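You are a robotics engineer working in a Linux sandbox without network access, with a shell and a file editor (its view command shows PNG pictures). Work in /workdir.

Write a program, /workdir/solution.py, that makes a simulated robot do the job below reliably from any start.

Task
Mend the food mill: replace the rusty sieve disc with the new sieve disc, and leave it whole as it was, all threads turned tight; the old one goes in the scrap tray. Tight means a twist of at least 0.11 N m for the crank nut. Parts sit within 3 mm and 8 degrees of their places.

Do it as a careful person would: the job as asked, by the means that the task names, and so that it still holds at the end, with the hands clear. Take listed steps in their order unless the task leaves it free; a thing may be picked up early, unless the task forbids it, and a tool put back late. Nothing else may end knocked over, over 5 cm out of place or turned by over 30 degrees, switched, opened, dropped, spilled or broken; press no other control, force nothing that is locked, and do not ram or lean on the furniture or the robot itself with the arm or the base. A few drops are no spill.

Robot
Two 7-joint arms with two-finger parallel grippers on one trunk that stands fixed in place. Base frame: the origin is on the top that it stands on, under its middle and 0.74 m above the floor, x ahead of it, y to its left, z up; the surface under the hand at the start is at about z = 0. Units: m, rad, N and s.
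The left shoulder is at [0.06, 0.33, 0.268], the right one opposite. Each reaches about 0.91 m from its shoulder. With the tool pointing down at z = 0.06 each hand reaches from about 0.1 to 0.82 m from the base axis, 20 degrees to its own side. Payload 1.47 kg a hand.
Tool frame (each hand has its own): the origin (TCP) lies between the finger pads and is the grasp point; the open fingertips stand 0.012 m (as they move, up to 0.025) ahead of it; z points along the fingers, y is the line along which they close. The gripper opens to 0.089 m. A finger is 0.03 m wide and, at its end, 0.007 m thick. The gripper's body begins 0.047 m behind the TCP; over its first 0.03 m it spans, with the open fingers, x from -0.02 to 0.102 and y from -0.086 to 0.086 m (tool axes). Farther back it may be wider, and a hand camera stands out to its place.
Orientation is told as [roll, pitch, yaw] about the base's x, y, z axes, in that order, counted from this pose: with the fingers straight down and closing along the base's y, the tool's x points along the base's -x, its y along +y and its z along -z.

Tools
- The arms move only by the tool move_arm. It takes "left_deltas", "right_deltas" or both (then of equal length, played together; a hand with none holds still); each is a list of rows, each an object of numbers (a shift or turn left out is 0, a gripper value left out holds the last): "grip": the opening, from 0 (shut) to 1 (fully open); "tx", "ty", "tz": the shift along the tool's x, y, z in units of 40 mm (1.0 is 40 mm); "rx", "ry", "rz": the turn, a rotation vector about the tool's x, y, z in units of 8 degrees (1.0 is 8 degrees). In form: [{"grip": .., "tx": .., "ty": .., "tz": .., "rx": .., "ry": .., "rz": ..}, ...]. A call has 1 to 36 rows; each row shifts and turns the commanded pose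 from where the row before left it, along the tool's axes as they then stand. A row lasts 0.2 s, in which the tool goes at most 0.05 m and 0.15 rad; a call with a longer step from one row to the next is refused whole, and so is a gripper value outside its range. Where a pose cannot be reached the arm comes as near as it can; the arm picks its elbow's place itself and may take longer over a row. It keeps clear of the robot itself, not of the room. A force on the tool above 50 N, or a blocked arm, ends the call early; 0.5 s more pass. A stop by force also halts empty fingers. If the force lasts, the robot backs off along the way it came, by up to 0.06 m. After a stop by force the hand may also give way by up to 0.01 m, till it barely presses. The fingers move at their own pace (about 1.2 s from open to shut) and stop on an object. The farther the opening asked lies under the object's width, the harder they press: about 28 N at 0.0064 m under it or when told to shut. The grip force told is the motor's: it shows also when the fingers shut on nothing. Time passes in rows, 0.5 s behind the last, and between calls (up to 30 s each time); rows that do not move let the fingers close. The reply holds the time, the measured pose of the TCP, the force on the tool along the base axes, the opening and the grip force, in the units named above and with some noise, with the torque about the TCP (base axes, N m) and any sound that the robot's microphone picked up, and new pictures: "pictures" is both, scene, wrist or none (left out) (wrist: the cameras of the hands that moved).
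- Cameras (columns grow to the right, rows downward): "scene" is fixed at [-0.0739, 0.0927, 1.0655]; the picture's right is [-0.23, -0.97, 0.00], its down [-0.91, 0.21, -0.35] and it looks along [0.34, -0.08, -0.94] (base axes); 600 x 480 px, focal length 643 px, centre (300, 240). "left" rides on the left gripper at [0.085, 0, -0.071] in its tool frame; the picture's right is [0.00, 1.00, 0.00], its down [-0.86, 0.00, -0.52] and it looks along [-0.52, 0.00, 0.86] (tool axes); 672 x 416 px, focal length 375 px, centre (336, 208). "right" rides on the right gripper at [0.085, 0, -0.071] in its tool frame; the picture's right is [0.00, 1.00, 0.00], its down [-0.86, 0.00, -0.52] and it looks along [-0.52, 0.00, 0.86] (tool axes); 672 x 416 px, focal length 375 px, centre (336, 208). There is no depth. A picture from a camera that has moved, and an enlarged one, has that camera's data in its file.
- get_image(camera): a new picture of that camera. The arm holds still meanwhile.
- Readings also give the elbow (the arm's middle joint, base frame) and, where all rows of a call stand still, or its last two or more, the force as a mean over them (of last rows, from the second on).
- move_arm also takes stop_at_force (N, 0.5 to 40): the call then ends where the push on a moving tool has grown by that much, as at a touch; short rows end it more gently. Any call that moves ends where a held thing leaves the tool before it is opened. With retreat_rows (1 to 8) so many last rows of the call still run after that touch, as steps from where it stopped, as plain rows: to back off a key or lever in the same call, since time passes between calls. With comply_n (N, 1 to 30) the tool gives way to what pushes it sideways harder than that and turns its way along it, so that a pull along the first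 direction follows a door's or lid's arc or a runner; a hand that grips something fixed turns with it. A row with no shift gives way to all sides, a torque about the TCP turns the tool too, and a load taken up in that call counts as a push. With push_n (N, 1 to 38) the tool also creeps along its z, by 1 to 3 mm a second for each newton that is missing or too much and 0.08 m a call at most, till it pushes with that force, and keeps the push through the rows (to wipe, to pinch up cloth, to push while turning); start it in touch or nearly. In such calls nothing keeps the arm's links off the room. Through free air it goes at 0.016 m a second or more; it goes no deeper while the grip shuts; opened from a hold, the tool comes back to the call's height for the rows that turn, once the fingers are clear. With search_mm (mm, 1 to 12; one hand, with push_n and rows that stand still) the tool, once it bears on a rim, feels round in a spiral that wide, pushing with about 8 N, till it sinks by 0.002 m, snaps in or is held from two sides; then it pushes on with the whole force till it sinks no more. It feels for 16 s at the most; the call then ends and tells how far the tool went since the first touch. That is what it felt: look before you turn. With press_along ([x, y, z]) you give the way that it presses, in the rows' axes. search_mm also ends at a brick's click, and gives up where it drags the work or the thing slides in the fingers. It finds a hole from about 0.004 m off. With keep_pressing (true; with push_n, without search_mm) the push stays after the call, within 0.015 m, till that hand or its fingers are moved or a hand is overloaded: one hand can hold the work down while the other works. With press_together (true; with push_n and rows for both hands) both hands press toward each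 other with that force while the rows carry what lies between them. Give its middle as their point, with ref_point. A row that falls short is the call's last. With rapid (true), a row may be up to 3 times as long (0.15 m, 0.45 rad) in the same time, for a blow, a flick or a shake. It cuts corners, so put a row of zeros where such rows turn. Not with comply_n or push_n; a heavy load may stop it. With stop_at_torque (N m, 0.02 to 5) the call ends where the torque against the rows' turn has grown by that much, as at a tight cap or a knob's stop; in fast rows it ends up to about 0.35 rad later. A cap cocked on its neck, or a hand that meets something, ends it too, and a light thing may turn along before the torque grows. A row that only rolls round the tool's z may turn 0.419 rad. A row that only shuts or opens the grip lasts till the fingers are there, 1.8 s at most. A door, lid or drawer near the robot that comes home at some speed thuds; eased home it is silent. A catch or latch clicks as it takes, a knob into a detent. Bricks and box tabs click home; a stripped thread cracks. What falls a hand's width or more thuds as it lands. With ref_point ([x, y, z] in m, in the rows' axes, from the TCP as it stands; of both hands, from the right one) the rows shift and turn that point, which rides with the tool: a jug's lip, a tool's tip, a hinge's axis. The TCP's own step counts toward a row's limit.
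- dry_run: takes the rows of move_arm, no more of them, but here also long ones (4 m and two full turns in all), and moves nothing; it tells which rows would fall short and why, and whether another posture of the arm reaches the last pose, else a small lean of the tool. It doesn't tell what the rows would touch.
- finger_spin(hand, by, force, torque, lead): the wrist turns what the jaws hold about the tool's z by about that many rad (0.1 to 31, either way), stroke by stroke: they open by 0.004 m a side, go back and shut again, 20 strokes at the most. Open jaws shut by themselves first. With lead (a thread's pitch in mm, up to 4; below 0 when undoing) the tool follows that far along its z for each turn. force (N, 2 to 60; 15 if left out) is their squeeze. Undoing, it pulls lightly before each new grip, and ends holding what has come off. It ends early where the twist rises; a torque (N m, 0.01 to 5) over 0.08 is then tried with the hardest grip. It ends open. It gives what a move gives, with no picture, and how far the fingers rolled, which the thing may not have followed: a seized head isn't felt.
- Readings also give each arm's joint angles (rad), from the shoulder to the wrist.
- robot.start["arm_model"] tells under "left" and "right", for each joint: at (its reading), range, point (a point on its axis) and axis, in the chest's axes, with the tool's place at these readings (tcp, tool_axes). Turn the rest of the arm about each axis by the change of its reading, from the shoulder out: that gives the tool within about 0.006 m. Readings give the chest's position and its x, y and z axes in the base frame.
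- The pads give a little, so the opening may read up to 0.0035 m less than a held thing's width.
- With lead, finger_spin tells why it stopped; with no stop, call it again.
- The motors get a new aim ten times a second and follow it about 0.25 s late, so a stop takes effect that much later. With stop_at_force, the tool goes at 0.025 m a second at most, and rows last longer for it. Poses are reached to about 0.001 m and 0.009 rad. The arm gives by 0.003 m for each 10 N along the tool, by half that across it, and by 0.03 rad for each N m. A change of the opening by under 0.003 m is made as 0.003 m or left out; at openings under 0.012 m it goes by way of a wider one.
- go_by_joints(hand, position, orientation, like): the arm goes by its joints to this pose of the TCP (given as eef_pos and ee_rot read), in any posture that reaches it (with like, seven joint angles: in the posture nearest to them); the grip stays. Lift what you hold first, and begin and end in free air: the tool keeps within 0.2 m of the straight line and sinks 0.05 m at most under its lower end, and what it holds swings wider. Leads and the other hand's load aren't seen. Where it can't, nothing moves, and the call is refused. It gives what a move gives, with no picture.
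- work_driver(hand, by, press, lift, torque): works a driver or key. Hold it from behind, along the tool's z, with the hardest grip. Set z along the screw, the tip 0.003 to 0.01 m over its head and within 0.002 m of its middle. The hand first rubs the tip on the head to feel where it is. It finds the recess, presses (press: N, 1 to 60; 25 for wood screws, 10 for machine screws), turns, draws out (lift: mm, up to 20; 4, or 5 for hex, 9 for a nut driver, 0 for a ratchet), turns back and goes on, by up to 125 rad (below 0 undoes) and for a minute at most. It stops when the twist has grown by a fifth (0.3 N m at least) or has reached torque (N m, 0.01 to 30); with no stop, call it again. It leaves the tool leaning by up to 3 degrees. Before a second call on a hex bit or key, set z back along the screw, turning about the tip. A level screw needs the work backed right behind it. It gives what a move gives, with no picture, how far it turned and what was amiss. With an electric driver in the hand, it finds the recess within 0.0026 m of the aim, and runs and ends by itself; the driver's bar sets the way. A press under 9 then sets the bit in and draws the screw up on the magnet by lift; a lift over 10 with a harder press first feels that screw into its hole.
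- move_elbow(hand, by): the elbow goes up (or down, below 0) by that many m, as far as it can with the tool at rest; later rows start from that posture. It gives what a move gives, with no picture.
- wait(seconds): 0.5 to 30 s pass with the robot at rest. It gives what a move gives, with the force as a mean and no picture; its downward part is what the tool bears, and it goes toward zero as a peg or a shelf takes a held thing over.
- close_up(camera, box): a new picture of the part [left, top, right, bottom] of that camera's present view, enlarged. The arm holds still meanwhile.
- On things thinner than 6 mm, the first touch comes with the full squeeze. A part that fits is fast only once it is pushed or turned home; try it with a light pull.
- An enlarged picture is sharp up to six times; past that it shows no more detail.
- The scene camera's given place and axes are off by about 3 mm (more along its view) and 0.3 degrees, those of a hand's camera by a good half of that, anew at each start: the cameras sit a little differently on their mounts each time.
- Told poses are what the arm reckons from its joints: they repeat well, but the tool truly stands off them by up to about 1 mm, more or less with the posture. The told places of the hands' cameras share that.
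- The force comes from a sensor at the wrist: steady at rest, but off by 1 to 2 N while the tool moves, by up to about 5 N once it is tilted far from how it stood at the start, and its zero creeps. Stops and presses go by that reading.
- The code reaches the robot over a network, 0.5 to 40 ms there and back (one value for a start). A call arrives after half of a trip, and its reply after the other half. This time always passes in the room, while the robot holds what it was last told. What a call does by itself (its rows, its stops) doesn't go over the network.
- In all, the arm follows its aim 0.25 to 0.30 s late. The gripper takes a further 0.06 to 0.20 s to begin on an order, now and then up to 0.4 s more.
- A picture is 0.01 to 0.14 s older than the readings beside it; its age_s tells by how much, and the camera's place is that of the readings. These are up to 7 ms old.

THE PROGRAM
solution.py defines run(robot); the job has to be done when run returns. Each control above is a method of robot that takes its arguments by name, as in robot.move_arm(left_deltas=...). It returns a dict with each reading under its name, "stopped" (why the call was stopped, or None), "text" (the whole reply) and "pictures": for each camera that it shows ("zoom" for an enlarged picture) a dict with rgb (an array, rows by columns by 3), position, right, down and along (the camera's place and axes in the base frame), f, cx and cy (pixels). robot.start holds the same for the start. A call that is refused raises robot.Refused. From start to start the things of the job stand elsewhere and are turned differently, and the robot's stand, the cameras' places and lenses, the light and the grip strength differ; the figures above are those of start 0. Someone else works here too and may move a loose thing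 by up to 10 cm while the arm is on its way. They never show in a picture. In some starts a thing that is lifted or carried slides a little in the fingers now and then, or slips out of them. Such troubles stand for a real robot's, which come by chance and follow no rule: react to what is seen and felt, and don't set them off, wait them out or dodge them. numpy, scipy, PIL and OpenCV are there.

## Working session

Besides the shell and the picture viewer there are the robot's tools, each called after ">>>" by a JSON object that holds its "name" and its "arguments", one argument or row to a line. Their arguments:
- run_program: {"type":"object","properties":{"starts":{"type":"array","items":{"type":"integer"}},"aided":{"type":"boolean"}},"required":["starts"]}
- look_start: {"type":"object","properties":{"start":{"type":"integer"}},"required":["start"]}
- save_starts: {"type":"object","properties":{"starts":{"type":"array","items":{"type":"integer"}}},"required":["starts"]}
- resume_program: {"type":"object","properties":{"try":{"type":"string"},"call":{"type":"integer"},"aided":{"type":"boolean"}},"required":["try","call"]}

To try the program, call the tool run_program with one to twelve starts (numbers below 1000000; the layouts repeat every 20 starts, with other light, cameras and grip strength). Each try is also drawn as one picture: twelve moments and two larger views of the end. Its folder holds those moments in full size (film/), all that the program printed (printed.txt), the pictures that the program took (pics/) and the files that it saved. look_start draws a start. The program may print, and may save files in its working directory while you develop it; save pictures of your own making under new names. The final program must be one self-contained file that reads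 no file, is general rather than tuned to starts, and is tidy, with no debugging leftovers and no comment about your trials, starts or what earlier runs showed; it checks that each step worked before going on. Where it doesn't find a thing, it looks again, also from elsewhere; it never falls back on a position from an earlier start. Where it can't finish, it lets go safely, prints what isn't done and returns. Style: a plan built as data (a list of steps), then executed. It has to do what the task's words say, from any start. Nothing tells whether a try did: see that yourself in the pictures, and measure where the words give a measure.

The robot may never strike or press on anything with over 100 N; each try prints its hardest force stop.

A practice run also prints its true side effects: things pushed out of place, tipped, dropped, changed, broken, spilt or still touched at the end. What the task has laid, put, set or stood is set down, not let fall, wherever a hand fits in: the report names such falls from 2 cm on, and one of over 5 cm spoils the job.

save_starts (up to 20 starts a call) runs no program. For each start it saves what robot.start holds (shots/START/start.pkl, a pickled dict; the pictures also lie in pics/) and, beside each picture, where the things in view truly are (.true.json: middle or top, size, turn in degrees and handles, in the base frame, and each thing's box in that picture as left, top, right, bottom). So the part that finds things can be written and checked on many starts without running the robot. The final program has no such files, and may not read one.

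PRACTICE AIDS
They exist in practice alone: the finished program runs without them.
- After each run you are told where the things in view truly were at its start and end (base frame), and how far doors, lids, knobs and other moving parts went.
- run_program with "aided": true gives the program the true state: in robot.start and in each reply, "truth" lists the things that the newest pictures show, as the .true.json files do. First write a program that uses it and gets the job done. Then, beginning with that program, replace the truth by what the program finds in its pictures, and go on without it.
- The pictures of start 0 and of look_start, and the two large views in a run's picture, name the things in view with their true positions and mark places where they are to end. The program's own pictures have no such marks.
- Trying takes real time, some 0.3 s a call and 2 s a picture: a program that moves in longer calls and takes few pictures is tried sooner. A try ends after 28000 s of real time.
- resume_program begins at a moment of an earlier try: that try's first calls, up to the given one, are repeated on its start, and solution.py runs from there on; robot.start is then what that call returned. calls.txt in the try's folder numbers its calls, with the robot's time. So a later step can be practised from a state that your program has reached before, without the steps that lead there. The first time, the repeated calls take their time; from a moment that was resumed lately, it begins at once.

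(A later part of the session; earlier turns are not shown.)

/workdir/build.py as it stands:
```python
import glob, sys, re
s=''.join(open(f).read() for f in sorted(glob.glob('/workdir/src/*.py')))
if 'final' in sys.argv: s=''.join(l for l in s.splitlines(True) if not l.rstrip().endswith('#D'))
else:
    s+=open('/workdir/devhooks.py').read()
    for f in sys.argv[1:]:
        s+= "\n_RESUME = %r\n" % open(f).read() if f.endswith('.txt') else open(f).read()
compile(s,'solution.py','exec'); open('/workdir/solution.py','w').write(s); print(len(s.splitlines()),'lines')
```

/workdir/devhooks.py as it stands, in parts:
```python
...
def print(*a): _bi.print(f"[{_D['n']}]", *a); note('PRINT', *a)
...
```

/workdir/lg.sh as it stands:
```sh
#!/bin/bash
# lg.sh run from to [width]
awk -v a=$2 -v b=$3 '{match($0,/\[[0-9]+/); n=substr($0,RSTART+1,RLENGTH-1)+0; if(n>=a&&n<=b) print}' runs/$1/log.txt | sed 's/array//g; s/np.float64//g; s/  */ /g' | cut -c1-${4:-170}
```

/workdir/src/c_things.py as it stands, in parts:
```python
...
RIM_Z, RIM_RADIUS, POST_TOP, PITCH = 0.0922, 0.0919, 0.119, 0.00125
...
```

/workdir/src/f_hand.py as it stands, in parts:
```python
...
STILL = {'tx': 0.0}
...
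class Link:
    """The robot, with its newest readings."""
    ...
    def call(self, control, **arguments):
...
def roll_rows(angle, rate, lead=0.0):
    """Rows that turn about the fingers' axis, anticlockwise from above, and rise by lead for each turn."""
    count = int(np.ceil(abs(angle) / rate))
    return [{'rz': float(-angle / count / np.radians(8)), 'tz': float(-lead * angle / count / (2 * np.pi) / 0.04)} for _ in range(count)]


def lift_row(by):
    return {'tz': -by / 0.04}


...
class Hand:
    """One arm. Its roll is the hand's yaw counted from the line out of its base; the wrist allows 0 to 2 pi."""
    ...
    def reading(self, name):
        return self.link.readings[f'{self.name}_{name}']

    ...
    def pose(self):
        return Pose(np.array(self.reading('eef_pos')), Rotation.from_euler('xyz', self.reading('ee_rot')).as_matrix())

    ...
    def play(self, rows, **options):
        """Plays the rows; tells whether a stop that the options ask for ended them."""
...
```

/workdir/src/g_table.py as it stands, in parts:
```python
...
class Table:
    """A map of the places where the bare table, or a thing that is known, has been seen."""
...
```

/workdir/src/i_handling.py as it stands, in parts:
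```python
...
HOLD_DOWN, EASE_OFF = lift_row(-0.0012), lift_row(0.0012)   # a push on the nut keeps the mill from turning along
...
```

>>> {"name": "run_program", "arguments": {
  "starts": [436,437,438,439,440,441,442,443,444,445,446,447],
  "aided": true
}}

```text
start 436: the program ran to its end; ended at 629 s after 321 calls; force stops 0; side effects: none; picture: runs/066_start436/film.png
truly, at the start (base frame, m): food mill bowl middle [0.39, -0.142, 0.059], turned -94.0 degrees; sieve disc middle [0.292, -0.42, 0.01], turned -130.0 degrees; mill paddle middle [0.377, -0.201, 0.07], turned -94.0 degrees; mill crank middle [0.376, -0.225, 0.11], turned -94.0 degrees; crank nut middle [0.378, -0.192, 0.117], turned -94.0 degrees; rusty sieve disc middle [0.378, -0.192, 0.042], turned -94.0 degrees; scrap tray inside top [0.25, 0.17, 0.004], turned -90.0 degrees; leaflet middle [0.621, -0.137, 0.133], turned -92.0 degrees; scrap tray middle [0.25, 0.17, 0.01], turned -90.0 degrees
truly, at the end (base frame, m): food mill bowl middle [0.389, -0.142, 0.059], turned -94.0 degrees; sieve disc middle [0.376, -0.192, 0.042], turned -86.0 degrees; mill paddle middle [0.376, -0.2, 0.07], turned -95.0 degrees; mill crank middle [0.374, -0.223, 0.111], turned -96.0 degrees; crank nut middle [0.376, -0.192, 0.117], turned 42.0 degrees; rusty sieve disc middle [0.25, 0.173, 0.014], turned -67.0 degrees; scrap tray inside top [0.25, 0.17, 0.004], turned -90.0 degrees
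[321] The mill is mended.

start 437: the program ran to its end; ended at 634 s after 322 calls; force stops 0; side effects: none; picture: runs/066_start437/film.png
truly, at the start (base frame, m): food mill bowl middle [0.205, -0.037, 0.059], turned -84.0 degrees; sieve disc middle [0.202, -0.295, 0.01], turned -111.0 degrees; mill paddle middle [0.202, -0.097, 0.07], turned -84.0 degrees; mill crank middle [0.205, -0.121, 0.11], turned -84.0 degrees; crank nut middle [0.202, -0.089, 0.117], turned -84.0 degrees; rusty sieve disc middle [0.202, -0.089, 0.042], turned -84.0 degrees; scrap tray inside top [0.25, 0.22, 0.004], turned -90.0 degrees; leaflet middle [0.549, 0.059, 0.133], turned -98.0 degrees
truly, at the end (base frame, m): food mill bowl middle [0.203, -0.039, 0.059], turned -86.0 degrees; sieve disc middle [0.199, -0.09, 0.042], turned -59.0 degrees; mill paddle middle [0.2, -0.099, 0.07], turned -86.0 degrees; mill crank middle [0.201, -0.122, 0.11], turned -88.0 degrees; crank nut middle [0.199, -0.09, 0.117], turned -143.0 degrees; rusty sieve disc middle [0.25, 0.222, 0.014], turned -72.0 degrees; scrap tray inside top [0.25, 0.22, 0.004], turned -90.0 degrees
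[322] The mill is mended.

start 438: the program ran to its end; ended at 632 s after 320 calls; force stops 0; side effects: none; picture: runs/066_start438/film.png
truly, at the start (base frame, m): food mill bowl middle [0.397, 0.076, 0.059], turned -104.0 degrees; sieve disc middle [0.161, -0.181, 0.01], turned -31.0 degrees; mill paddle middle [0.374, 0.02, 0.07], turned -104.0 degrees; mill crank middle [0.369, -0.003, 0.11], turned -104.0 degrees; crank nut middle [0.377, 0.028, 0.117], turned -104.0 degrees; rusty sieve disc middle [0.377, 0.028, 0.042], turned -104.0 degrees; scrap tray inside top [0.3, 0.37, 0.004], turned -90.0 degrees; leaflet middle [0.653, 0.132, 0.133], turned -93.0 degrees; scrap tray middle [0.3, 0.37, 0.01], turned -90.0 degrees
truly, at the end (base frame, m): food mill bowl middle [0.397, 0.072, 0.059], turned -103.0 degrees; sieve disc middle [0.377, 0.024, 0.042], turned -41.0 degrees; mill paddle middle [0.374, 0.016, 0.07], turned -109.0 degrees; mill crank middle [0.367, -0.006, 0.11], turned -111.0 degrees; crank nut middle [0.377, 0.024, 0.117], turned 164.0 degrees; rusty sieve disc middle [0.301, 0.37, 0.014], turned -51.0 degrees; scrap tray inside top [0.3, 0.37, 0.004], turned -90.0 degrees; scrap tray middle [0.3, 0.37, 0.01], turned -90.0 degrees
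[320] The mill is mended.

start 439: the program ran to its end; ended at 671 s after 339 calls; force stops 0; side effects: none; picture: runs/066_start439/film.png
truly, at the start (base frame, m): food mill bowl middle [0.212, -0.048, 0.059], turned -103.0 degrees; sieve disc middle [0.37, -0.336, 0.01], turned -23.0 degrees; mill paddle middle [0.189, -0.105, 0.07], turned -103.0 degrees; mill crank middle [0.185, -0.128, 0.11], turned -103.0 degrees; crank nut middle [0.192, -0.096, 0.117], turned -103.0 degrees; rusty sieve disc middle [0.192, -0.096, 0.042], turned -103.0 degrees; leaflet middle [0.535, -0.015, 0.133], turned -88.0 degrees; scrap tray middle [0.25, 0.22, 0.01], turned -90.0 degrees
truly, at the end (base frame, m): food mill bowl middle [0.21, -0.05, 0.059], turned -103.0 degrees; sieve disc middle [0.19, -0.098, 0.042], turned 40.0 degrees; mill paddle middle [0.189, -0.106, 0.07], turned -100.0 degrees; mill crank middle [0.185, -0.129, 0.11], turned -102.0 degrees; crank nut middle [0.19, -0.098, 0.117], turned 157.0 degrees; rusty sieve disc middle [0.25, 0.222, 0.014], turned -75.0 degrees; scrap tray inside top [0.25, 0.22, 0.004], turned -90.0 degrees
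[339] The mill is mended.

start 440: the program ran to its end; ended at 677 s after 345 calls; force stops 0; side effects: none; picture: runs/066_start440/film.png
truly, at the start (base frame, m): food mill bowl middle [0.265, -0.015, 0.059], turned -142.0 degrees; sieve disc middle [0.349, -0.301, 0.01], turned -163.0 degrees; mill paddle middle [0.212, -0.045, 0.07], turned -142.0 degrees; mill crank middle [0.193, -0.059, 0.11], turned -142.0 degrees; crank nut middle [0.219, -0.04, 0.117], turned -142.0 degrees; rusty sieve disc middle [0.219, -0.04, 0.042], turned -142.0 degrees; leaflet middle [0.572, -0.148, 0.133], turned -88.0 degrees; scrap tray middle [0.3, 0.27, 0.01], turned -90.0 degrees
truly, at the end (base frame, m): food mill bowl middle [0.265, -0.017, 0.059], turned -143.0 degrees; sieve disc middle [0.219, -0.041, 0.042], turned -99.0 degrees; mill paddle middle [0.212, -0.046, 0.07], turned -146.0 degrees; mill crank middle [0.192, -0.059, 0.11], turned -149.0 degrees; crank nut middle [0.219, -0.041, 0.117], turned -11.0 degrees; rusty sieve disc middle [0.301, 0.27, 0.014], turned -96.0 degrees; scrap tray inside top [0.3, 0.27, 0.004], turned -90.0 degrees
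[345] The mill is mended.

start 441: the program ran to its end; ended at 664 s after 335 calls; force stops 0; side effects: none; picture: runs/066_start441/film.png
truly, at the start (base frame, m): food mill bowl middle [0.208, -0.015, 0.059], turned -85.0 degrees; sieve disc middle [0.336, -0.268, 0.01], turned 176.0 degrees; mill paddle middle [0.203, -0.075, 0.07], turned -85.0 degrees; mill crank middle [0.206, -0.099, 0.11], turned -85.0 degrees; crank nut middle [0.203, -0.066, 0.117], turned -85.0 degrees; rusty sieve disc middle [0.203, -0.066, 0.042], turned -85.0 degrees; scrap tray inside top [0.3, 0.27, 0.004], turned -90.0 degrees; leaflet middle [0.601, 0.019, 0.133], turned -109.0 degrees
truly, at the end (base frame, m): food mill bowl middle [0.205, -0.013, 0.059], turned -87.0 degrees; sieve disc middle [0.199, -0.066, 0.042], turned -146.0 degrees; mill paddle middle [0.2, -0.073, 0.07], turned -86.0 degrees; mill crank middle [0.202, -0.096, 0.11], turned -87.0 degrees; crank nut middle [0.199, -0.065, 0.117], turned 3.0 degrees; rusty sieve disc middle [0.3, 0.27, 0.014], turned -49.0 degrees; scrap tray inside top [0.3, 0.27, 0.004], turned -90.0 degrees
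[335] The mill is mended.

start 442: the program ran to its end; ended at 724 s after 370 calls; force stops 0; side effects: none; picture: runs/066_start442/film.png
truly, at the start (base frame, m): food mill bowl middle [0.318, -0.039, 0.059], turned -91.0 degrees; sieve disc middle [0.332, -0.313, 0.01], turned 16.0 degrees; mill paddle middle [0.309, -0.098, 0.07], turned -91.0 degrees; mill crank middle [0.309, -0.122, 0.11], turned -91.0 degrees; crank nut middle [0.309, -0.09, 0.117], turned -91.0 degrees; rusty sieve disc middle [0.309, -0.09, 0.042], turned -91.0 degrees; scrap tray inside top [0.25, 0.32, 0.004], turned -90.0 degrees; leaflet middle [0.592, -0.04, 0.133], turned -96.0 degrees; scrap tray middle [0.25, 0.32, 0.01], turned -90.0 degrees
truly, at the end (base frame, m): food mill bowl middle [0.319, -0.039, 0.059], turned -91.0 degrees; sieve disc middle [0.309, -0.09, 0.042], turned 62.0 degrees; mill paddle middle [0.31, -0.098, 0.07], turned -89.0 degrees; mill crank middle [0.31, -0.121, 0.11], turned -91.0 degrees; crank nut middle [0.31, -0.09, 0.117], turned 15.0 degrees; rusty sieve disc middle [0.249, 0.323, 0.014], turned -47.0 degrees; scrap tray inside top [0.25, 0.32, 0.004], turned -90.0 degrees
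[370] The mill is mended.

start 443: the program ran to its end; ended at 693 s after 344 calls; force stops 0; side effects: none; picture: runs/066_start443/film.png
truly, at the start (base frame, m): food mill bowl middle [0.247, -0.044, 0.059], turned -110.0 degrees; sieve disc middle [0.303, -0.353, 0.01], turned -136.0 degrees; mill paddle middle [0.219, -0.097, 0.07], turned -110.0 degrees; mill crank middle [0.211, -0.119, 0.11], turned -110.0 degrees; crank nut middle [0.222, -0.089, 0.117], turned -110.0 degrees; rusty sieve disc middle [0.222, -0.089, 0.042], turned -110.0 degrees; leaflet middle [0.608, -0.1, 0.133], turned -75.0 degrees
truly, at the end (base frame, m): food mill bowl middle [0.249, -0.046, 0.059], turned -110.0 degrees; sieve disc middle [0.224, -0.091, 0.042], turned -82.0 degrees; mill paddle middle [0.222, -0.1, 0.07], turned -104.0 degrees; mill crank middle [0.217, -0.122, 0.11], turned -105.0 degrees; crank nut middle [0.224, -0.092, 0.117], turned 128.0 degrees; rusty sieve disc middle [0.301, 0.272, 0.014], turned -68.0 degrees; scrap tray inside top [0.3, 0.27, 0.004], turned -90.0 degrees
[210] put the new disc in: the new sieve disc is not where it was expected
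[344] The mill is mended.

start 444: the program ran to its end; ended at 631 s after 328 calls; force stops 0; side effects: none; picture: runs/066_start444/film.png
truly, at the start (base frame, m): food mill bowl middle [0.317, 0.02, 0.059], turned -95.0 degrees; sieve disc middle [0.338, -0.249, 0.01], turned -3.0 degrees; mill paddle middle [0.303, -0.039, 0.07], turned -95.0 degrees; mill crank middle [0.301, -0.063, 0.11], turned -95.0 degrees; crank nut middle [0.304, -0.031, 0.117], turned -95.0 degrees; rusty sieve disc middle [0.304, -0.031, 0.042], turned -95.0 degrees; scrap tray inside top [0.3, 0.27, 0.004], turned -90.0 degrees; leaflet middle [0.592, -0.022, 0.133], turned -105.0 degrees; scrap tray middle [0.3, 0.27, 0.01], turned -90.0 degrees
truly, at the end (base frame, m): food mill bowl middle [0.316, 0.017, 0.059], turned -96.0 degrees; rusty sieve disc middle [0.3, 0.271, 0.014], turned -55.0 degrees; scrap tray inside top [0.3, 0.27, 0.004], turned -90.0 degrees
[328] The mill is mended.

start 445: the program ran to its end; ended at 630 s after 326 calls; force stops 0; side effects: none; picture: runs/066_start445/film.png
truly, at the start (base frame, m): food mill bowl middle [0.38, -0.017, 0.059], turned -60.0 degrees; mill paddle middle [0.402, -0.073, 0.07], turned -60.0 degrees; mill crank middle [0.414, -0.094, 0.11], turned -60.0 degrees; crank nut middle [0.398, -0.066, 0.117], turned -60.0 degrees; rusty sieve disc middle [0.398, -0.066, 0.042], turned -60.0 degrees; scrap tray inside top [0.3, 0.27, 0.004], turned -90.0 degrees; scrap tray middle [0.3, 0.27, 0.01], turned -90.0 degrees; leaflet middle [0.668, -0.004, 0.133], turned -89.0 degrees
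truly, at the end (base frame, m): food mill bowl middle [0.382, -0.018, 0.059], turned -60.0 degrees; sieve disc middle [0.401, -0.067, 0.042], turned 26.0 degrees; mill paddle middle [0.405, -0.074, 0.07], turned -58.0 degrees; mill crank middle [0.417, -0.094, 0.11], turned -60.0 degrees; crank nut middle [0.401, -0.067, 0.117], turned 90.0 degrees; rusty sieve disc middle [0.301, 0.271, 0.014], turned -21.0 degrees; scrap tray inside top [0.3, 0.27, 0.004], turned -90.0 degrees
[326] The mill is mended.

start 446: the program ran to its end; ended at 712 s after 358 calls; force stops 0; side effects: none; picture: runs/066_start446/film.png
truly, at the start (base frame, m): food mill bowl middle [0.342, -0.044, 0.059], turned -89.0 degrees; sieve disc middle [0.241, -0.284, 0.01], turned -93.0 degrees; mill paddle middle [0.334, -0.104, 0.07], turned -89.0 degrees; mill crank middle [0.335, -0.127, 0.11], turned -89.0 degrees; crank nut middle [0.334, -0.095, 0.117], turned -89.0 degrees; rusty sieve disc middle [0.334, -0.095, 0.042], turned -89.0 degrees; scrap tray inside top [0.3, 0.27, 0.004], turned -90.0 degrees; scrap tray middle [0.3, 0.27, 0.01], turned -90.0 degrees; leaflet middle [0.621, -0.071, 0.133], turned -104.0 degrees
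truly, at the end (base frame, m): food mill bowl middle [0.343, -0.045, 0.059], turned -92.0 degrees; sieve disc middle [0.332, -0.096, 0.042], turned -37.0 degrees; mill paddle middle [0.332, -0.105, 0.07], turned -92.0 degrees; mill crank middle [0.332, -0.128, 0.11], turned -93.0 degrees; crank nut middle [0.333, -0.096, 0.117], turned 25.0 degrees; rusty sieve disc middle [0.3, 0.271, 0.014], turned -42.0 degrees; scrap tray inside top [0.3, 0.27, 0.004], turned -90.0 degrees
[210] put the new disc in: the new sieve disc is not where it was expected
[358] The mill is mended.

start 447: the program ran to its end; ended at 722 s after 371 calls; force stops 0; side effects: none; picture: runs/066_start447/film.png
truly, at the start (base frame, m): food mill bowl middle [0.304, 0.003, 0.059], turned -71.0 degrees; sieve disc middle [0.245, -0.293, 0.01], turned 118.0 degrees; mill paddle middle [0.316, -0.056, 0.07], turned -71.0 degrees; mill crank middle [0.324, -0.078, 0.11], turned -71.0 degrees; crank nut middle [0.313, -0.048, 0.117], turned -71.0 degrees; rusty sieve disc middle [0.313, -0.048, 0.042], turned -71.0 degrees; scrap tray inside top [0.3, 0.27, 0.004], turned -90.0 degrees; leaflet middle [0.652, -0.005, 0.133], turned -95.0 degrees; scrap tray middle [0.3, 0.27, 0.01], turned -90.0 degrees
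truly, at the end (base frame, m): food mill bowl middle [0.351, -0.082, 0.059], turned 151.0 degrees; sieve disc middle [0.309, -0.05, 0.042], turned 157.0 degrees; mill paddle middle [0.303, -0.046, 0.07], turned 146.0 degrees; mill crank middle [0.284, -0.033, 0.111], turned 145.0 degrees; crank nut middle [0.31, -0.05, 0.117], turned 88.0 degrees; rusty sieve disc middle [0.301, 0.271, 0.014], turned -168.0 degrees; scrap tray inside top [0.3, 0.27, 0.004], turned -90.0 degrees
[91] undo the crank nut and lay it aside: the crank nut slipped out of the fingers
[361] check that the mill is whole: the crank does not sit in its place
[371] The mill is mended.
```

```bash
cd /workdir; python3 yaws.py 066; grep -n "truth food mill\|=====\|PRINT" runs/066_start447/log.txt | cut -c1-150; ./lg.sh 066_start447 84 135 200
```

```text
66_start436 paddle: +1 +4 -1 crank: +3 -2 | bowl (0, array([-1.,  0.,  0.]))
66_start437 paddle: +2 +3 +0 crank: +3 -2 | bowl (-2, array([-2., -2.,  0.]))
66_start438 paddle: +1 +1 -6 crank: +1 -8 | bowl (1, array([ 0., -4.,  0.]))
66_start439 paddle: +1 +5 +3 crank: +5 +1 | bowl (0, array([-2., -2.,  0.]))
66_start440 paddle: +0 +3 -3 crank: +3 -6 | bowl (-1, array([ 0., -2.,  0.]))
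66_start441 paddle: +1 +4 +1 crank: +4 +0 | bowl (-2, array([-3.,  2.,  0.]))
66_start442 paddle: +9 +5 +2 crank: +6 +0 | bowl (0, array([1., 0., 0.]))
66_start443 paddle: +0 +3 +6 crank: +3 +5 | bowl (0, array([ 2., -2.,  0.]))
66_start444 paddle: +2 +4 +2 crank: +4 +1 | bowl (-1, array([-1., -3.,  0.]))
66_start445 paddle: +0 +2 +2 crank: +2 +0 | bowl (0, array([ 2., -1.,  0.]))
66_start446 paddle: +0 +2 +0 crank: +2 -1 | bowl (-3, array([ 1., -1.,  0.]))
66_start447 paddle: +12 +1 -5 crank: +1 -6 | bowl (222, array([ 47., -85.,   0.]))
1:  [0 0s] ===== find the mill, the tray and the new disc
16:  [15 28s] ===== note how the mill is built
19:  [17 38s]    truth food mill bowl err mm [ 1.8 -0.5  0. ] yaw -71.1 -71.0 tilt 0.0 0 at [0.304, 0.003, 0.059]
21:  [19 41s]    truth food mill bowl err mm [-0.7 -1.2  0. ] yaw -71.1 -71.0 tilt 0.0 0 at [0.304, 0.003, 0.059]
24:  [22 47s]    truth food mill bowl err mm [-1.8  1.4  0. ] yaw -70.9 -71.0 tilt 0.0 0 at [0.304, 0.003, 0.059]
27:  [24 51s]    truth food mill bowl err mm [0.7 2.1 0. ] yaw -71.1 -71.0 tilt 0.0 0 at [0.304, 0.003, 0.059]
32:  [24 51s] ===== undo the crank nut and lay it aside
36:  [28 56s]    truth food mill bowl err mm [0.  0.4 0. ] yaw -71.1 -71.0 tilt 0.0 0 at [0.304, 0.003, 0.059]
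70:  [91 177s] PRINT undo the crank nut and lay it aside: the crank nut slipped out of the fingers
73:  [98 189s]    truth food mill bowl err mm [-0.4  0.  -0. ] yaw -72.9 -73.0 tilt 0.0 0 at [0.304, 0.003, 0.059]
80:  [98 189s] ===== undo the crank nut and lay it aside
83:  [101 207s]    truth food mill bowl err mm [-0.  0. -0.] yaw -72.9 -73.0 tilt 0.0 0 at [0.304, 0.003, 0.059]
107:  [128 252s] ===== lift the crank off and lay it aside
110:  [132 257s]    truth food mill bowl err mm [-0.9  0.3  0. ] yaw -72.9 152.0 tilt 0.0 0 at [0.352, -0.081, 0.059]
124:  [149 293s] ===== lift the paddle out and lay it aside
127:  [153 299s]    truth food mill bowl err mm [-0.9  0.2  0. ] yaw -72.9 152.0 tilt 0.0 0 at [0.352, -0.081, 0.059]
139:  [169 328s] ===== put the rusty disc in the scrap tray
142:  [180 351s]    truth food mill bowl err mm [-2.6 -2.4  0. ] yaw 151.8 152.0 tilt 0.0 0 at [0.352, -0.081, 0.059]
145:  [182 354s]    truth food mill bowl err mm [ 1.2 -1.5  0. ] yaw 152.6 152.0 tilt 0.0 0 at [0.352, -0.081, 0.059]
147:  [184 358s]    truth food mill bowl err mm [0.5 2.5 0. ] yaw 152.6 152.0 tilt 0.0 0 at [0.352, -0.081, 0.059]
150:  [186 362s]    truth food mill bowl err mm [-3.5  1.7  0. ] yaw 150.8 152.0 tilt 0.0 0 at [0.352, -0.081, 0.059]
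156:  [190 365s]    truth food mill bowl err mm [-1.1  0.2  0. ] yaw 151.5 152.0 tilt 0.0 0 at [0.352, -0.081, 0.059]
172:  [213 408s] ===== put the new disc in
182:  [233 443s]    truth food mill bowl err mm [-0.5  0.6  0. ] yaw 151.5 152.0 tilt 0.0 0 at [0.351, -0.081, 0.059]
187:  [241 457s]    truth food mill bowl err mm [-1.2  0.5  0. ] yaw 151.6 152.0 tilt 0.0 0 at [0.351, -0.081, 0.059]
190:  [241 457s] ===== put the paddle back
199:  [253 475s]    truth food mill bowl err mm [-0.9  0.7  0. ] yaw 151.6 152.0 tilt 0.0 0 at [0.351, -0.081, 0.059]
205:  [263 493s]    truth food mill bowl err mm [-0.1  0.5  0. ] yaw 151.6 152.0 tilt 0.0 0 at [0.35, -0.081, 0.059]
208:  [263 493s] ===== put the crank back
217:  [277 518s]    truth food mill bowl err mm [-0.2  0.6  0. ] yaw 151.6 152.0 tilt 0.0 0 at [0.35, -0.081, 0.059]
228:  [301 553s]    truth food mill bowl err mm [-0.2  0.8  0. ] yaw 151.6 152.0 tilt 0.0 0 at [0.35, -0.081, 0.059]
231:  [301 553s] ===== start the crank nut on its thread
242:  [313 578s]    truth food mill bowl err mm [-0.5  0.6  0. ] yaw 151.6 152.0 tilt 0.0 0 at [0.35, -0.081, 0.059]
249:  [326 603s] ===== turn the crank nut tight
264:  [356 690s] ===== check that the mill is whole
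267:  [359 692s]    truth food mill bowl err mm [-1.4 -0.4 -0. ] yaw 151.2 151.0 tilt 0.0 0 at [0.351, -0.082, 0.059]
270:  [361 696s]    truth food mill bowl err mm [-1.3 -0.2 -0. ] yaw 151.1 151.0 tilt 0.0 0 at [0.351, -0.082, 0.059]
274:  [361 696s] PRINT check that the mill is whole: the crank does not sit in its place
275:  [361 696s] ===== check that the mill is whole
278:  [364 702s]    truth food mill bowl err mm [-1.5 -0.2 -0. ] yaw 151.1 151.0 tilt 0.0 0 at [0.351, -0.082, 0.059]
280:  [366 706s]    truth food mill bowl err mm [-1.4 -0.2 -0. ] yaw 151.1 151.0 tilt 0.0 0 at [0.351, -0.082, 0.059]
289:  [366 706s] ===== take the hands clear
290:  [371 722s] PRINT The mill is mended.
 [84 167s] undo 32.826 [ 0.3136 -0.0473 0.1451] [2.4, 2.5, 0.2] 0.028 -2.634
 [85 169s] tug 0.1453 [2.7, 2.3, 0.3] -0.3
 [86 170s] tug 0.1462 [0.2, 0.9, 0.2] -0.3
 [87 171s] tug 0.1471 [0.3, 0.6, 0.1] -0.3
 [88 173s] tug 0.1482 [0.2, 0.6, 0.0] -0.3
 [89 174s] tug 0.1488 [0.3, 0.5, 0.0] -0.3
 [90 176s] tug 0.15 [0.2, 0.3, -0.2] -0.3
 [91 177s] STOP move_arm stopped in row 6 (right hand): the held thing left the tool; the commanded pose is now the measured one
 [91 177s] PRINT undo the crank nut and lay it aside: the crank nut slipped out of the fingers
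 [98 189s] rim 0.9569 [ 0.3105 -0.0485 0. ]
 [98 189s] handle 0.9063 -72.9352
 [98 189s] truth food mill bowl err mm [-0.4 0. -0. ] yaw -72.9 -73.0 tilt 0.0 0 at [0.304, 0.003, 0.059]
 [98 189s] near crank 0.3686 [310.5 -48.1 97.3] -69.5837 [ 0. 14.9 0. ] 2
 [98 189s] near paddle 0.7046 [310.1 -48.2 36. ] -70.5649 [0. 0. 0.] 1
 [98 189s] anchors 2339
 [98 189s] anchors 114
 [98 189s] fallen crank nut 0.31x332@(0.310,-0.050,0.116)/5 0.20x362@(0.310,-0.049,0.136)/179 -0.47x38@(0.386,-0.150,0.016)/96
 [98 189s] truth crank nut err mm [-1.1 -0.8 -0.1] yaw -148.3 36.0 tilt 4.9 0 at [0.311, -0.049, 0.125]
 [98 189s] ===== undo the crank nut and lay it aside
 [99 189s] chosen right 0.0008 42 0 [ 0.3099 -0.0498 0.1439] [ 0. 0. -0.] 4.6277
 [101 207s] rim 0.9634 [ 0.3108 -0.0485 0. ]
 [101 207s] truth food mill bowl err mm [-0. 0. -0.] yaw -72.9 -73.0 tilt 0.0 0 at [0.304, 0.003, 0.059]
 [104 212s] near crank nut 0.7355 [311.2 -49. 116.4] -148.3003 [0. 0. 0.] 1
 [104 212s] truth crank nut err mm [ 0.2 0. -0.1] yaw -148.3 36.0 tilt 0.0 0 at [0.311, -0.049, 0.125]
 [106 214s] tug 0.1446 [2.4, 2.2, 0.5] 0.6
 [107 216s] tug 0.1449 [1.3, -0.9, -2.5] 0.6
 [109 222s] loosened [ 0.3096 -0.049 0.1445] [-2.0, 1.8, 1.7] -0.44
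 [110 224s] undo 32.826 [ 0.3099 -0.0492 0.1446] [0.3, 2.2, 0.6] 0.028 -2.66
 [111 226s] tug 0.1456 [0.2, 0.8, 0.3] 0.6
 [112 227s] tug 0.1464 [0.2, 0.9, 0.3] 0.6
 [113 228s] tug 0.1473 [0.1, 0.7, 0.2] 0.6
 [114 230s] tug 0.1492 [0.3, 0.8, 0.2] 0.6
 [115 231s] tug 0.1501 [0.2, 0.9, 0.5] 0.6
 [116 232s] tug 0.1509 [-0.3, 0.7, 0.4] 0.6
 [117 234s] spot [ 0.36 -0.35 0. ] 0.3055
 [118 234s] chosen right 0.0 35 0 [ 0.36 -0.35 0.0275] [0. 0. 0.] 0.9
 [122 242s] held crank nut 0.7012 [ 1.8 -1. -27.3] [-0.5612 -0.2026 -0. ] 0.0 | 0.6976 [ 1.1 -0.8 -26.7] [-0.189 -0.141 -0. ] 0.0
 [122 242s] held crank nut 0.3442 [ 4.1 -1. -10.2] [176.3 -35.5 0. ] -16.9049 | 0.4234 [ 2.5 -1. -6.9] [-158.3 62.5 0. ] 3.405
 [122 242s] held crank nut 0.4234 [ 2.5 -1. -6.9] [-158.3 62.5 0. ] 3.405 | 0.4234 [ 2.5 -1. -6.9] [-158.3 62.5 0. ] 3.405
 [122 242s] truth crank nut err mm [-0. -2.1 -1.7] yaw 13.0 -169.0 tilt 0.7 0 at [0.361, -0.35, 0.101]
 [122 242s] ground 96 96
 [123 242s] chosen right 0.0001 35 0 [ 0.36 -0.3482 0.0273] [0.0164 0.5964 0. ] 0.906
 [125 249s] contact True -0.0012 0.196
 [128 252s] standing crank nut [(0.67, ([ 0.359, -0.349, 0. ]), 1.0)]
 [128 252s] truth crank nut err mm [ 0.1 0.3 -0.5] yaw 13.4 -168.0 tilt 0.0 0 at [0.359, -0.349, 0.009]
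 [128 252s] ===== lift the crank off and lay it aside
 [129 252s] chosen right 0.0242 2 0 [ 0.3108 -0.0485 0.122 ] [ 0. 0. -0.] 2.1122
 [132 257s] rim 0.9138 [ 0.3098 -0.0491 0. ]
 [132 257s] truth food mill bowl err mm [-0.9 0.3 0. ] yaw -72.9 152.0 tilt 0.0 0 at [0.352, -0.081, 0.059]
 [132 257s] near crank 0.816 [309.8 -48.9 98.8] 154.1116 [-1.1 17.1 0. ] 2
 [132 257s] truth crank err mm [-1. 1.3 0.5] yaw 154.1 155.0 tilt 17.2 18 at [0.279, -0.035, 0.105]
```

```bash
cd /workdir; ./lg.sh 066_start447 305 371 200
```

```text
 [306 562s] standing crank nut [(0.67, ([ 0.359, -0.349, 0. ]), 1.0)]
 [306 562s] truth crank nut err mm [ 0.1 0.4 -0.5] yaw 13.4 -168.0 tilt 0.0 0 at [0.359, -0.349, 0.009]
 [309 566s] near crank nut 0.6599 [ 359.2 -348.8 0. ] 13.3957 [0. 0. 0.] 1
 [309 566s] truth crank nut err mm [ 0.2 0.2 -0.5] yaw 13.4 -168.0 tilt 0.0 0 at [0.359, -0.349, 0.009]
 [313 578s] held crank nut 0.7238 [ -1.1 -0.7 -27.4] [-0.1067 -0.4044 -0. ] -0.0001 | 0.7163 [ -0.6 -0.6 -27.8] [ 0.2024 -0.2826 0. ] -0.0011
 [313 578s] held crank nut 0.3532 [ 1.6 -0.6 -10.4] [ 109. -142.6 0. ] -45.216 | 0.44 [ 0.8 -0.6 -7.7] [163.8 -42.8 0. ] -121.0992
 [313 578s] held crank nut 0.44 [ 0.8 -0.6 -7.7] [163.8 -42.8 0. ] -121.0992 | 0.5257 [-19.1 -0.6 -3. ] [-103.9 23.2 0. ] -125.5652
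 [313 578s] truth crank nut err mm [-1. 0.1 -0.1] yaw -99.9 78.0 tilt 0.3 0 at [0.31, -0.049, 0.154]
 [313 578s] rim 0.8603 [ 0.3082 -0.0488 0. ]
 [313 578s] truth food mill bowl err mm [-0.5 0.6 0. ] yaw 151.6 152.0 tilt 0.0 0 at [0.35, -0.081, 0.059]
 [316 584s] nut on post [ 0.3084 -0.0488 0.1161] [0.1, 0.1, 0.2]
 [318 592s] first stroke [ 0.3094 -0.0496 0.1146] [2.1, -1.2, 4.8] 2.498
 [319 594s] tug 0.142 [1.1, -2.0, 3.4] 0.0
 [320 595s] tug 0.142 [2.1, -1.2, 1.2] 0.0
 [321 596s] tug 0.142 [2.7, -0.8, -0.9] 0.0
 [322 598s] tug 0.1421 [0.9, -1.0, -5.0] 0.0
 [326 603s] ===== turn the crank nut tight
 [329 613s] do 5.382 0.0 False [ 0.31 -0.0488 0.1421] 0.0 0.0295 2.618
 [332 622s] do 5.368 0.0 False [ 0.3097 -0.0496 0.1414] 0.01 0.03 2.625
 [335 632s] do 5.371 0.0 False [ 0.31 -0.0495 0.1389] 0.01 0.0295 2.611
 [338 642s] do 5.366 0.0 False [ 0.3093 -0.0507 0.1385] 0.01 0.028 2.632
 [341 653s] do 3.909 1.369 False [ 0.3101 -0.0497 0.1371] -0.01 0.028 2.525
 [345 672s] do 0.0 5.285 False [ 0.3099 -0.0503 0.1363] -0.02 0.0295 2.541
 [348 680s] do 0.0 5.282 True [ 0.3101 -0.0499 0.1369] -0.09 0.03 -2.503
 [349 681s] snug 0.08 0.03 [-0.5, -1.0, 2.5] [ 0.3101 -0.0499 0.1369] 8.2506
 [350 682s] snug 0.09 0.03 [-0.1, -1.0, 2.6] [ 0.3101 -0.0499 0.1369] 5.9015
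 [351 684s] snug 0.11 0.03 [-0.6, -0.8, 2.8] [ 0.3101 -0.05 0.1369] 3.3805
 [352 685s] snug 0.13 0.03 [-0.7, -0.5, 2.6] [ 0.3101 -0.05 0.1369] 1.0886
 [353 686s] snug 0.15 0.03 [-0.9, -0.8, 2.5] [ 0.3101 -0.05 0.1369] -1.3753
 [354 687s] snug 0.15 0.03 [-0.7, -0.4, 2.7] [ 0.3102 -0.0501 0.1369] -4.0111
 [355 688s] snug 0.17 0.03 [-0.2, -0.7, 2.5] [ 0.3102 -0.0502 0.1368] -6.704
 [356 690s] ===== check that the mill is whole
 [359 692s] rim 0.8819 [ 0.3089 -0.0501 0. ]
 [359 692s] handle 0.7055 151.2115
 [359 692s] truth food mill bowl err mm [-1.4 -0.4 -0. ] yaw 151.2 151.0 tilt 0.0 0 at [0.351, -0.082, 0.059]
 [361 696s] rim 0.8964 [ 0.309 -0.0499 0. ]
 [361 696s] handle 0.8779 151.1333
 [361 696s] truth food mill bowl err mm [-1.3 -0.2 -0. ] yaw 151.1 151.0 tilt 0.0 0 at [0.351, -0.082, 0.059]
 [361 696s] near crank nut 0.5911 [309.1 -50.1 108.3] 151.1333 [-0.8617 0.5706 0. ] 1
 [361 696s] truth crank nut err mm [-0.9 -0.1 -0.2] yaw 151.1 88.0 tilt 1.0 0 at [0.31, -0.05, 0.117]
 [361 696s] near crank 0.471 [310.3 -50.9 97. ] 145.7524 [-1.9 6.1 0. ] 2
 [361 696s] PRINT check that the mill is whole: the crank does not sit in its place
 [361 696s] ===== check that the mill is whole
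 [364 702s] rim 0.8934 [ 0.3088 -0.0499 0. ]
 [364 702s] handle 0.8943 151.1485
 [364 702s] truth food mill bowl err mm [-1.5 -0.2 -0. ] yaw 151.1 151.0 tilt 0.0 0 at [0.351, -0.082, 0.059]
 [366 706s] rim 0.8689 [ 0.3089 -0.0499 0. ]
 [366 706s] truth food mill bowl err mm [-1.4 -0.2 -0. ] yaw 151.1 151.0 tilt 0.0 0 at [0.351, -0.082, 0.059]
 [366 706s] near crank nut 0.6492 [308.5 -50. 108.4] 151.152 [ 0.6995 -0.7181 0. ] 1
 [366 706s] truth crank nut err mm [-1.5 -0. -0.1] yaw 151.2 88.0 tilt 1.0 0 at [0.31, -0.05, 0.117]
 [366 706s] near crank 0.5703 [308.9 -50.9 93.2] 145.4921 [-1.9 3.1 0. ] 2
 [366 706s] truth crank err mm [-2.2 0.2 -2.7] yaw 145.5 145.0 tilt 3.6 1 at [0.284, -0.033, 0.111]
 [366 706s] near paddle 0.6307 [308.7 -50.8 35. ] 145.237 [ 0.3157 -0.1539 0. ] 1
 [366 706s] truth paddle err mm [-1.7 0.3 -1. ] yaw 145.2 146.0 tilt 0.4 0 at [0.303, -0.046, 0.07]
 [366 706s] near new sieve disc 0.7425 [308.6 -49.9 31.4] 36.6887 [ 0.2483 -0.2081 0. ] 1
 [366 706s] truth new sieve disc err mm [-0.4 0.1 -0.6] yaw 36.7 157.0 tilt 0.3 0 at [0.309, -0.05, 0.042]
 [366 706s] ===== take the hands clear
 [371 722s] PRINT The mill is mended.
 [371 722s] end
```

```bash
cd /workdir; cat > xprobe.py <<'E'

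def run(robot):
    link = Link(robot); hand = Hand(link, 'right', Table())
    def show(tag):
        r = link.call('get_image', camera='scene'); t = {x['name']: x for x in r.get('truth') or []}
        _bi.print(tag, 'z', round(hand.pose.p[2], 4), 'yaw', round(np.degrees(hand.pose.yaw), 1), 'F', hand.reading('force'), 'twist', hand.twist, 'open', hand.opening,
                  {k[-5:]: (t[k]['yaw'], t[k]['tilt'], t[k]['centre'][2]) for k in ('food mill bowl', 'crank nut', 'mill crank') if k in t})
    show('start')
    for tag, rows in PROBE:
        hand.play(rows + [STILL] * 2); show(tag)
E
cat > xp1.py <<'E'

PROBE = [('back', [lift_row(-0.002)])] + [('undo', roll_rows(0.1, 0.06, PITCH))] * 10 + [('up', [lift_row(0.001)])] * 5
E
python3 build.py xprobe.py xp1.py; sed -n 104,110p runs/066_start447/calls.txt
```

```text
2362 lines
104 211.7 s get_image
105 213.1 s move_arm
106 214.5 s move_arm
107 215.8 s move_arm
108 216.6 s move_arm
109 222.3 s move_arm
110 224.5 s move_arm
```

>>> {"name": "resume_program", "arguments": {
  "try": "runs/066_start447",
  "call": 107,
  "aided": true
}}

```text
start 447: the program ran to its end; ended at 237 s after 33 calls; force stops 0; side effects: mill nut is still touched; picture: runs/067_start447/film.png
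truly, at the start (base frame, m): food mill bowl middle [0.304, 0.003, 0.059], turned -71.0 degrees; sieve disc middle [0.245, -0.293, 0.01], turned 118.0 degrees; mill paddle middle [0.316, -0.056, 0.07], turned -71.0 degrees; mill crank middle [0.324, -0.078, 0.11], turned -71.0 degrees; crank nut middle [0.313, -0.048, 0.117], turned -71.0 degrees; rusty sieve disc middle [0.313, -0.048, 0.042], turned -71.0 degrees; scrap tray inside top [0.3, 0.27, 0.004], turned -90.0 degrees; leaflet middle [0.652, -0.005, 0.133], turned -95.0 degrees; scrap tray middle [0.3, 0.27, 0.01], turned -90.0 degrees
truly, at the end (base frame, m): food mill bowl middle [0.267, -0.021, 0.059], turned -24.0 degrees; sieve disc middle [0.245, -0.293, 0.01], turned 118.0 degrees; mill paddle middle [0.317, -0.054, 0.07], turned -21.0 degrees; mill crank middle [0.342, -0.062, 0.104], turned -21.0 degrees; crank nut middle [0.31, -0.049, 0.129], turned 87.0 degrees; rusty sieve disc middle [0.31, -0.05, 0.042], turned -24.0 degrees; scrap tray inside top [0.3, 0.27, 0.004], turned -90.0 degrees; leaflet middle [0.652, -0.005, 0.133], turned -95.0 degrees; scrap tray middle [0.3, 0.27, 0.01], turned -90.0 degrees
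0.028 {' bowl': (-74.0, 0, 0.059), 'k nut': (31.0, 0, 0.125), 'crank': (-71.0, 15, 0.106)}
back z 0.1449 yaw 143.2 F [-1.5, -2.7, 1.8] twist -0.01 open 0.0276 {' bowl': (-74.0, 0, 0.059), 'k nut': (31.0, 0, 0.125), 'crank': (-71.0, 16, 0.106)}
undo z 0.1448 yaw 148.8 F [-1.3, -2.6, 1.7] twist -0.15 open 0.0276 {' bowl': (-74.0, 0, 0.059), 'k nut': (37.0, 0, 0.125), 'crank': (-71.0, 16, 0.106)}
undo z 0.1446 yaw 154.0 F [1.7, 2.0, 0.6] twist -0.26 open 0.0276 {' bowl': (-69.0, 0, 0.059), 'k nut': (41.0, 0, 0.125), 'crank': (-66.0, 16, 0.105)}
undo z 0.1446 yaw 159.6 F [0.1, 0.4, 0.3] twist -0.29 open 0.0276 {' bowl': (-64.0, 0, 0.059), 'k nut': (47.0, 0, 0.125), 'crank': (-61.0, 17, 0.105)}
undo z 0.1445 yaw 165.7 F [1.2, 1.7, 0.6] twist -0.26 open 0.0276 {' bowl': (-58.0, 0, 0.059), 'k nut': (52.0, 0, 0.125), 'crank': (-55.0, 17, 0.105)}
undo z 0.1445 yaw 171.1 F [0.9, 1.4, 0.7] twist -0.26 open 0.028 {' bowl': (-53.0, 0, 0.059), 'k nut': (58.0, 0, 0.125), 'crank': (-50.0, 17, 0.105)}
undo z 0.1445 yaw 177.2 F [0.4, 1.6, 0.4] twist -0.24 open 0.028 {' bowl': (-47.0, 0, 0.059), 'k nut': (64.0, 0, 0.125), 'crank': (-44.0, 17, 0.105)}
undo z 0.1448 yaw -177.1 F [-1.1, 0.7, 0.9] twist -0.23 open 0.028 {' bowl': (-42.0, 0, 0.059), 'k nut': (69.0, 0, 0.125), 'crank': (-38.0, 17, 0.105)}
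undo z 0.1448 yaw -171.6 F [0.4, 1.9, 0.3] twist -0.2 open 0.028 {' bowl': (-36.0, 0, 0.059), 'k nut': (75.0, 0, 0.125), 'crank': (-33.0, 17, 0.105)}
undo z 0.1448 yaw -165.5 F [0.0, 2.1, 0.7] twist -0.26 open 0.028 {' bowl': (-30.0, 0, 0.059), 'k nut': (81.0, 0, 0.125), 'crank': (-27.0, 17, 0.105)}
undo z 0.1448 yaw -160.0 F [0.0, 2.4, 0.6] twist -0.28 open 0.028 {' bowl': (-25.0, 0, 0.059), 'k nut': (86.0, 0, 0.125), 'crank': (-22.0, 17, 0.105)}
up z 0.1456 yaw -159.5 F [-0.1, 0.7, 0.4] twist -0.01 open 0.028 {' bowl': (-24.0, 0, 0.059), 'k nut': (87.0, 0, 0.126), 'crank': (-21.0, 17, 0.105)}
up z 0.1469 yaw -159.5 F [0.0, 0.6, 0.4] twist -0.02 open 0.028 {' bowl': (-24.0, 0, 0.059), 'k nut': (87.0, 0, 0.127), 'crank': (-21.0, 17, 0.105)}
up z 0.1476 yaw -159.5 F [0.2, 0.7, 0.3] twist -0.02 open 0.028 {' bowl': (-24.0, 0, 0.059), 'k nut': (87.0, 0, 0.127), 'crank': (-21.0, 18, 0.105)}
up z 0.1485 yaw -159.5 F [0.1, 0.7, 0.2] twist -0.02 open 0.028 {' bowl': (-24.0, 0, 0.059), 'k nut': (87.0, 0, 0.128), 'crank': (-21.0, 20, 0.104)}
up z 0.1492 yaw -159.5 F [0.0, 0.7, 0.6] twist -0.02 open 0.028 {' bowl': (-24.0, 0, 0.059), 'k nut': (87.0, 0, 0.129), 'crank': (-21.0, 20, 0.104)}
```

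```bash
cd /workdir; cat > xp1.py <<'E'

PROBE = [('back', [lift_row(-0.002)]), ('pull', [EASE_OFF])] + [('undo', roll_rows(0.2, 0.06, PITCH))] * 5 + [('up', [lift_row(0.002)])] * 2
E
python3 build.py xprobe.py xp1.py
```

```text
2362 lines
```

>>> {"name": "resume_program", "arguments": {
  "try": "runs/066_start447",
  "call": 107,
  "aided": true
}}

```text
start 447: the program ran to its end; ended at 229 s after 19 calls; force stops 0; side effects: mill nut is still touched; picture: runs/068_start447/film.png
truly, at the start (base frame, m): food mill bowl middle [0.304, 0.003, 0.059], turned -71.0 degrees; sieve disc middle [0.245, -0.293, 0.01], turned 118.0 degrees; mill paddle middle [0.316, -0.056, 0.07], turned -71.0 degrees; mill crank middle [0.324, -0.078, 0.11], turned -71.0 degrees; crank nut middle [0.313, -0.048, 0.117], turned -71.0 degrees; rusty sieve disc middle [0.313, -0.048, 0.042], turned -71.0 degrees; scrap tray inside top [0.3, 0.27, 0.004], turned -90.0 degrees; leaflet middle [0.652, -0.005, 0.133], turned -95.0 degrees; scrap tray middle [0.3, 0.27, 0.01], turned -90.0 degrees
truly, at the end (base frame, m): food mill bowl middle [0.303, 0.002, 0.059], turned -74.0 degrees; sieve disc middle [0.245, -0.293, 0.01], turned 118.0 degrees; mill paddle middle [0.312, -0.058, 0.07], turned -72.0 degrees; mill crank middle [0.321, -0.083, 0.103], turned -72.0 degrees; crank nut middle [0.31, -0.05, 0.129], turned 88.0 degrees; rusty sieve disc middle [0.31, -0.05, 0.042], turned -74.0 degrees; scrap tray inside top [0.3, 0.27, 0.004], turned -90.0 degrees; leaflet middle [0.652, -0.005, 0.133], turned -95.0 degrees; scrap tray middle [0.3, 0.27, 0.01], turned -90.0 degrees
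start z 0.1449 yaw 143.2 F [1.3, -0.9, -2.5] twist -0.02 open 0.028 {' bowl': (-74.0, 0, 0.059), 'k nut': (31.0, 0, 0.125), 'crank': (-71.0, 15, 0.106)}
back z 0.1449 yaw 143.2 F [-1.5, -2.9, 2.0] twist -0.01 open 0.0276 {' bowl': (-74.0, 0, 0.059), 'k nut': (31.0, 0, 0.125), 'crank': (-71.0, 16, 0.106)}
pull z 0.145 yaw 143.3 F [-1.7, -1.1, -1.6] twist 0.0 open 0.0276 {' bowl': (-74.0, 0, 0.059), 'k nut': (31.0, 0, 0.125), 'crank': (-71.0, 16, 0.106)}
undo z 0.1452 yaw 154.4 F [-0.1, 0.1, 0.6] twist -0.01 open 0.0276 {' bowl': (-74.0, 0, 0.059), 'k nut': (43.0, 0, 0.125), 'crank': (-71.0, 16, 0.105)}
undo z 0.1449 yaw 166.2 F [0.4, 0.6, 0.4] twist -0.01 open 0.0276 {' bowl': (-74.0, 0, 0.059), 'k nut': (54.0, 0, 0.125), 'crank': (-71.0, 17, 0.105)}
undo z 0.1454 yaw 177.5 F [0.2, 0.6, 0.2] twist -0.01 open 0.0276 {' bowl': (-74.0, 0, 0.059), 'k nut': (66.0, 0, 0.125), 'crank': (-71.0, 17, 0.105)}
undo z 0.1453 yaw -171.1 F [-0.1, 0.5, 0.6] twist -0.02 open 0.0276 {' bowl': (-74.0, 0, 0.059), 'k nut': (77.0, 0, 0.125), 'crank': (-71.0, 18, 0.105)}
undo z 0.1455 yaw -159.8 F [-0.2, 0.6, 0.5] twist 0.0 open 0.0276 {' bowl': (-74.0, 0, 0.059), 'k nut': (88.0, 0, 0.125), 'crank': (-71.0, 19, 0.104)}
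up z 0.1474 yaw -159.8 F [0.2, 0.4, 0.4] twist -0.01 open 0.0276 {' bowl': (-74.0, 0, 0.059), 'k nut': (88.0, 0, 0.127), 'crank': (-72.0, 21, 0.103)}
up z 0.1493 yaw -159.8 F [0.0, 0.9, 0.2] twist -0.02 open 0.0276 {' bowl': (-74.0, 0, 0.059), 'k nut': (88.0, 0, 0.129), 'crank': (-72.0, 21, 0.103)}
```

```bash
cd /workdir; cat > xp1.py <<'E'

PROBE = [('back', [lift_row(-0.002)]), ('in', roll_rows(-1.0, 0.13, PITCH)), ('push', [HOLD_DOWN])] + [('undo', roll_rows(0.3, 0.1, PITCH))] * 7 + [('up', [lift_row(0.002)])] * 2
E
python3 build.py xprobe.py xp1.py
```

```text
2362 lines
```

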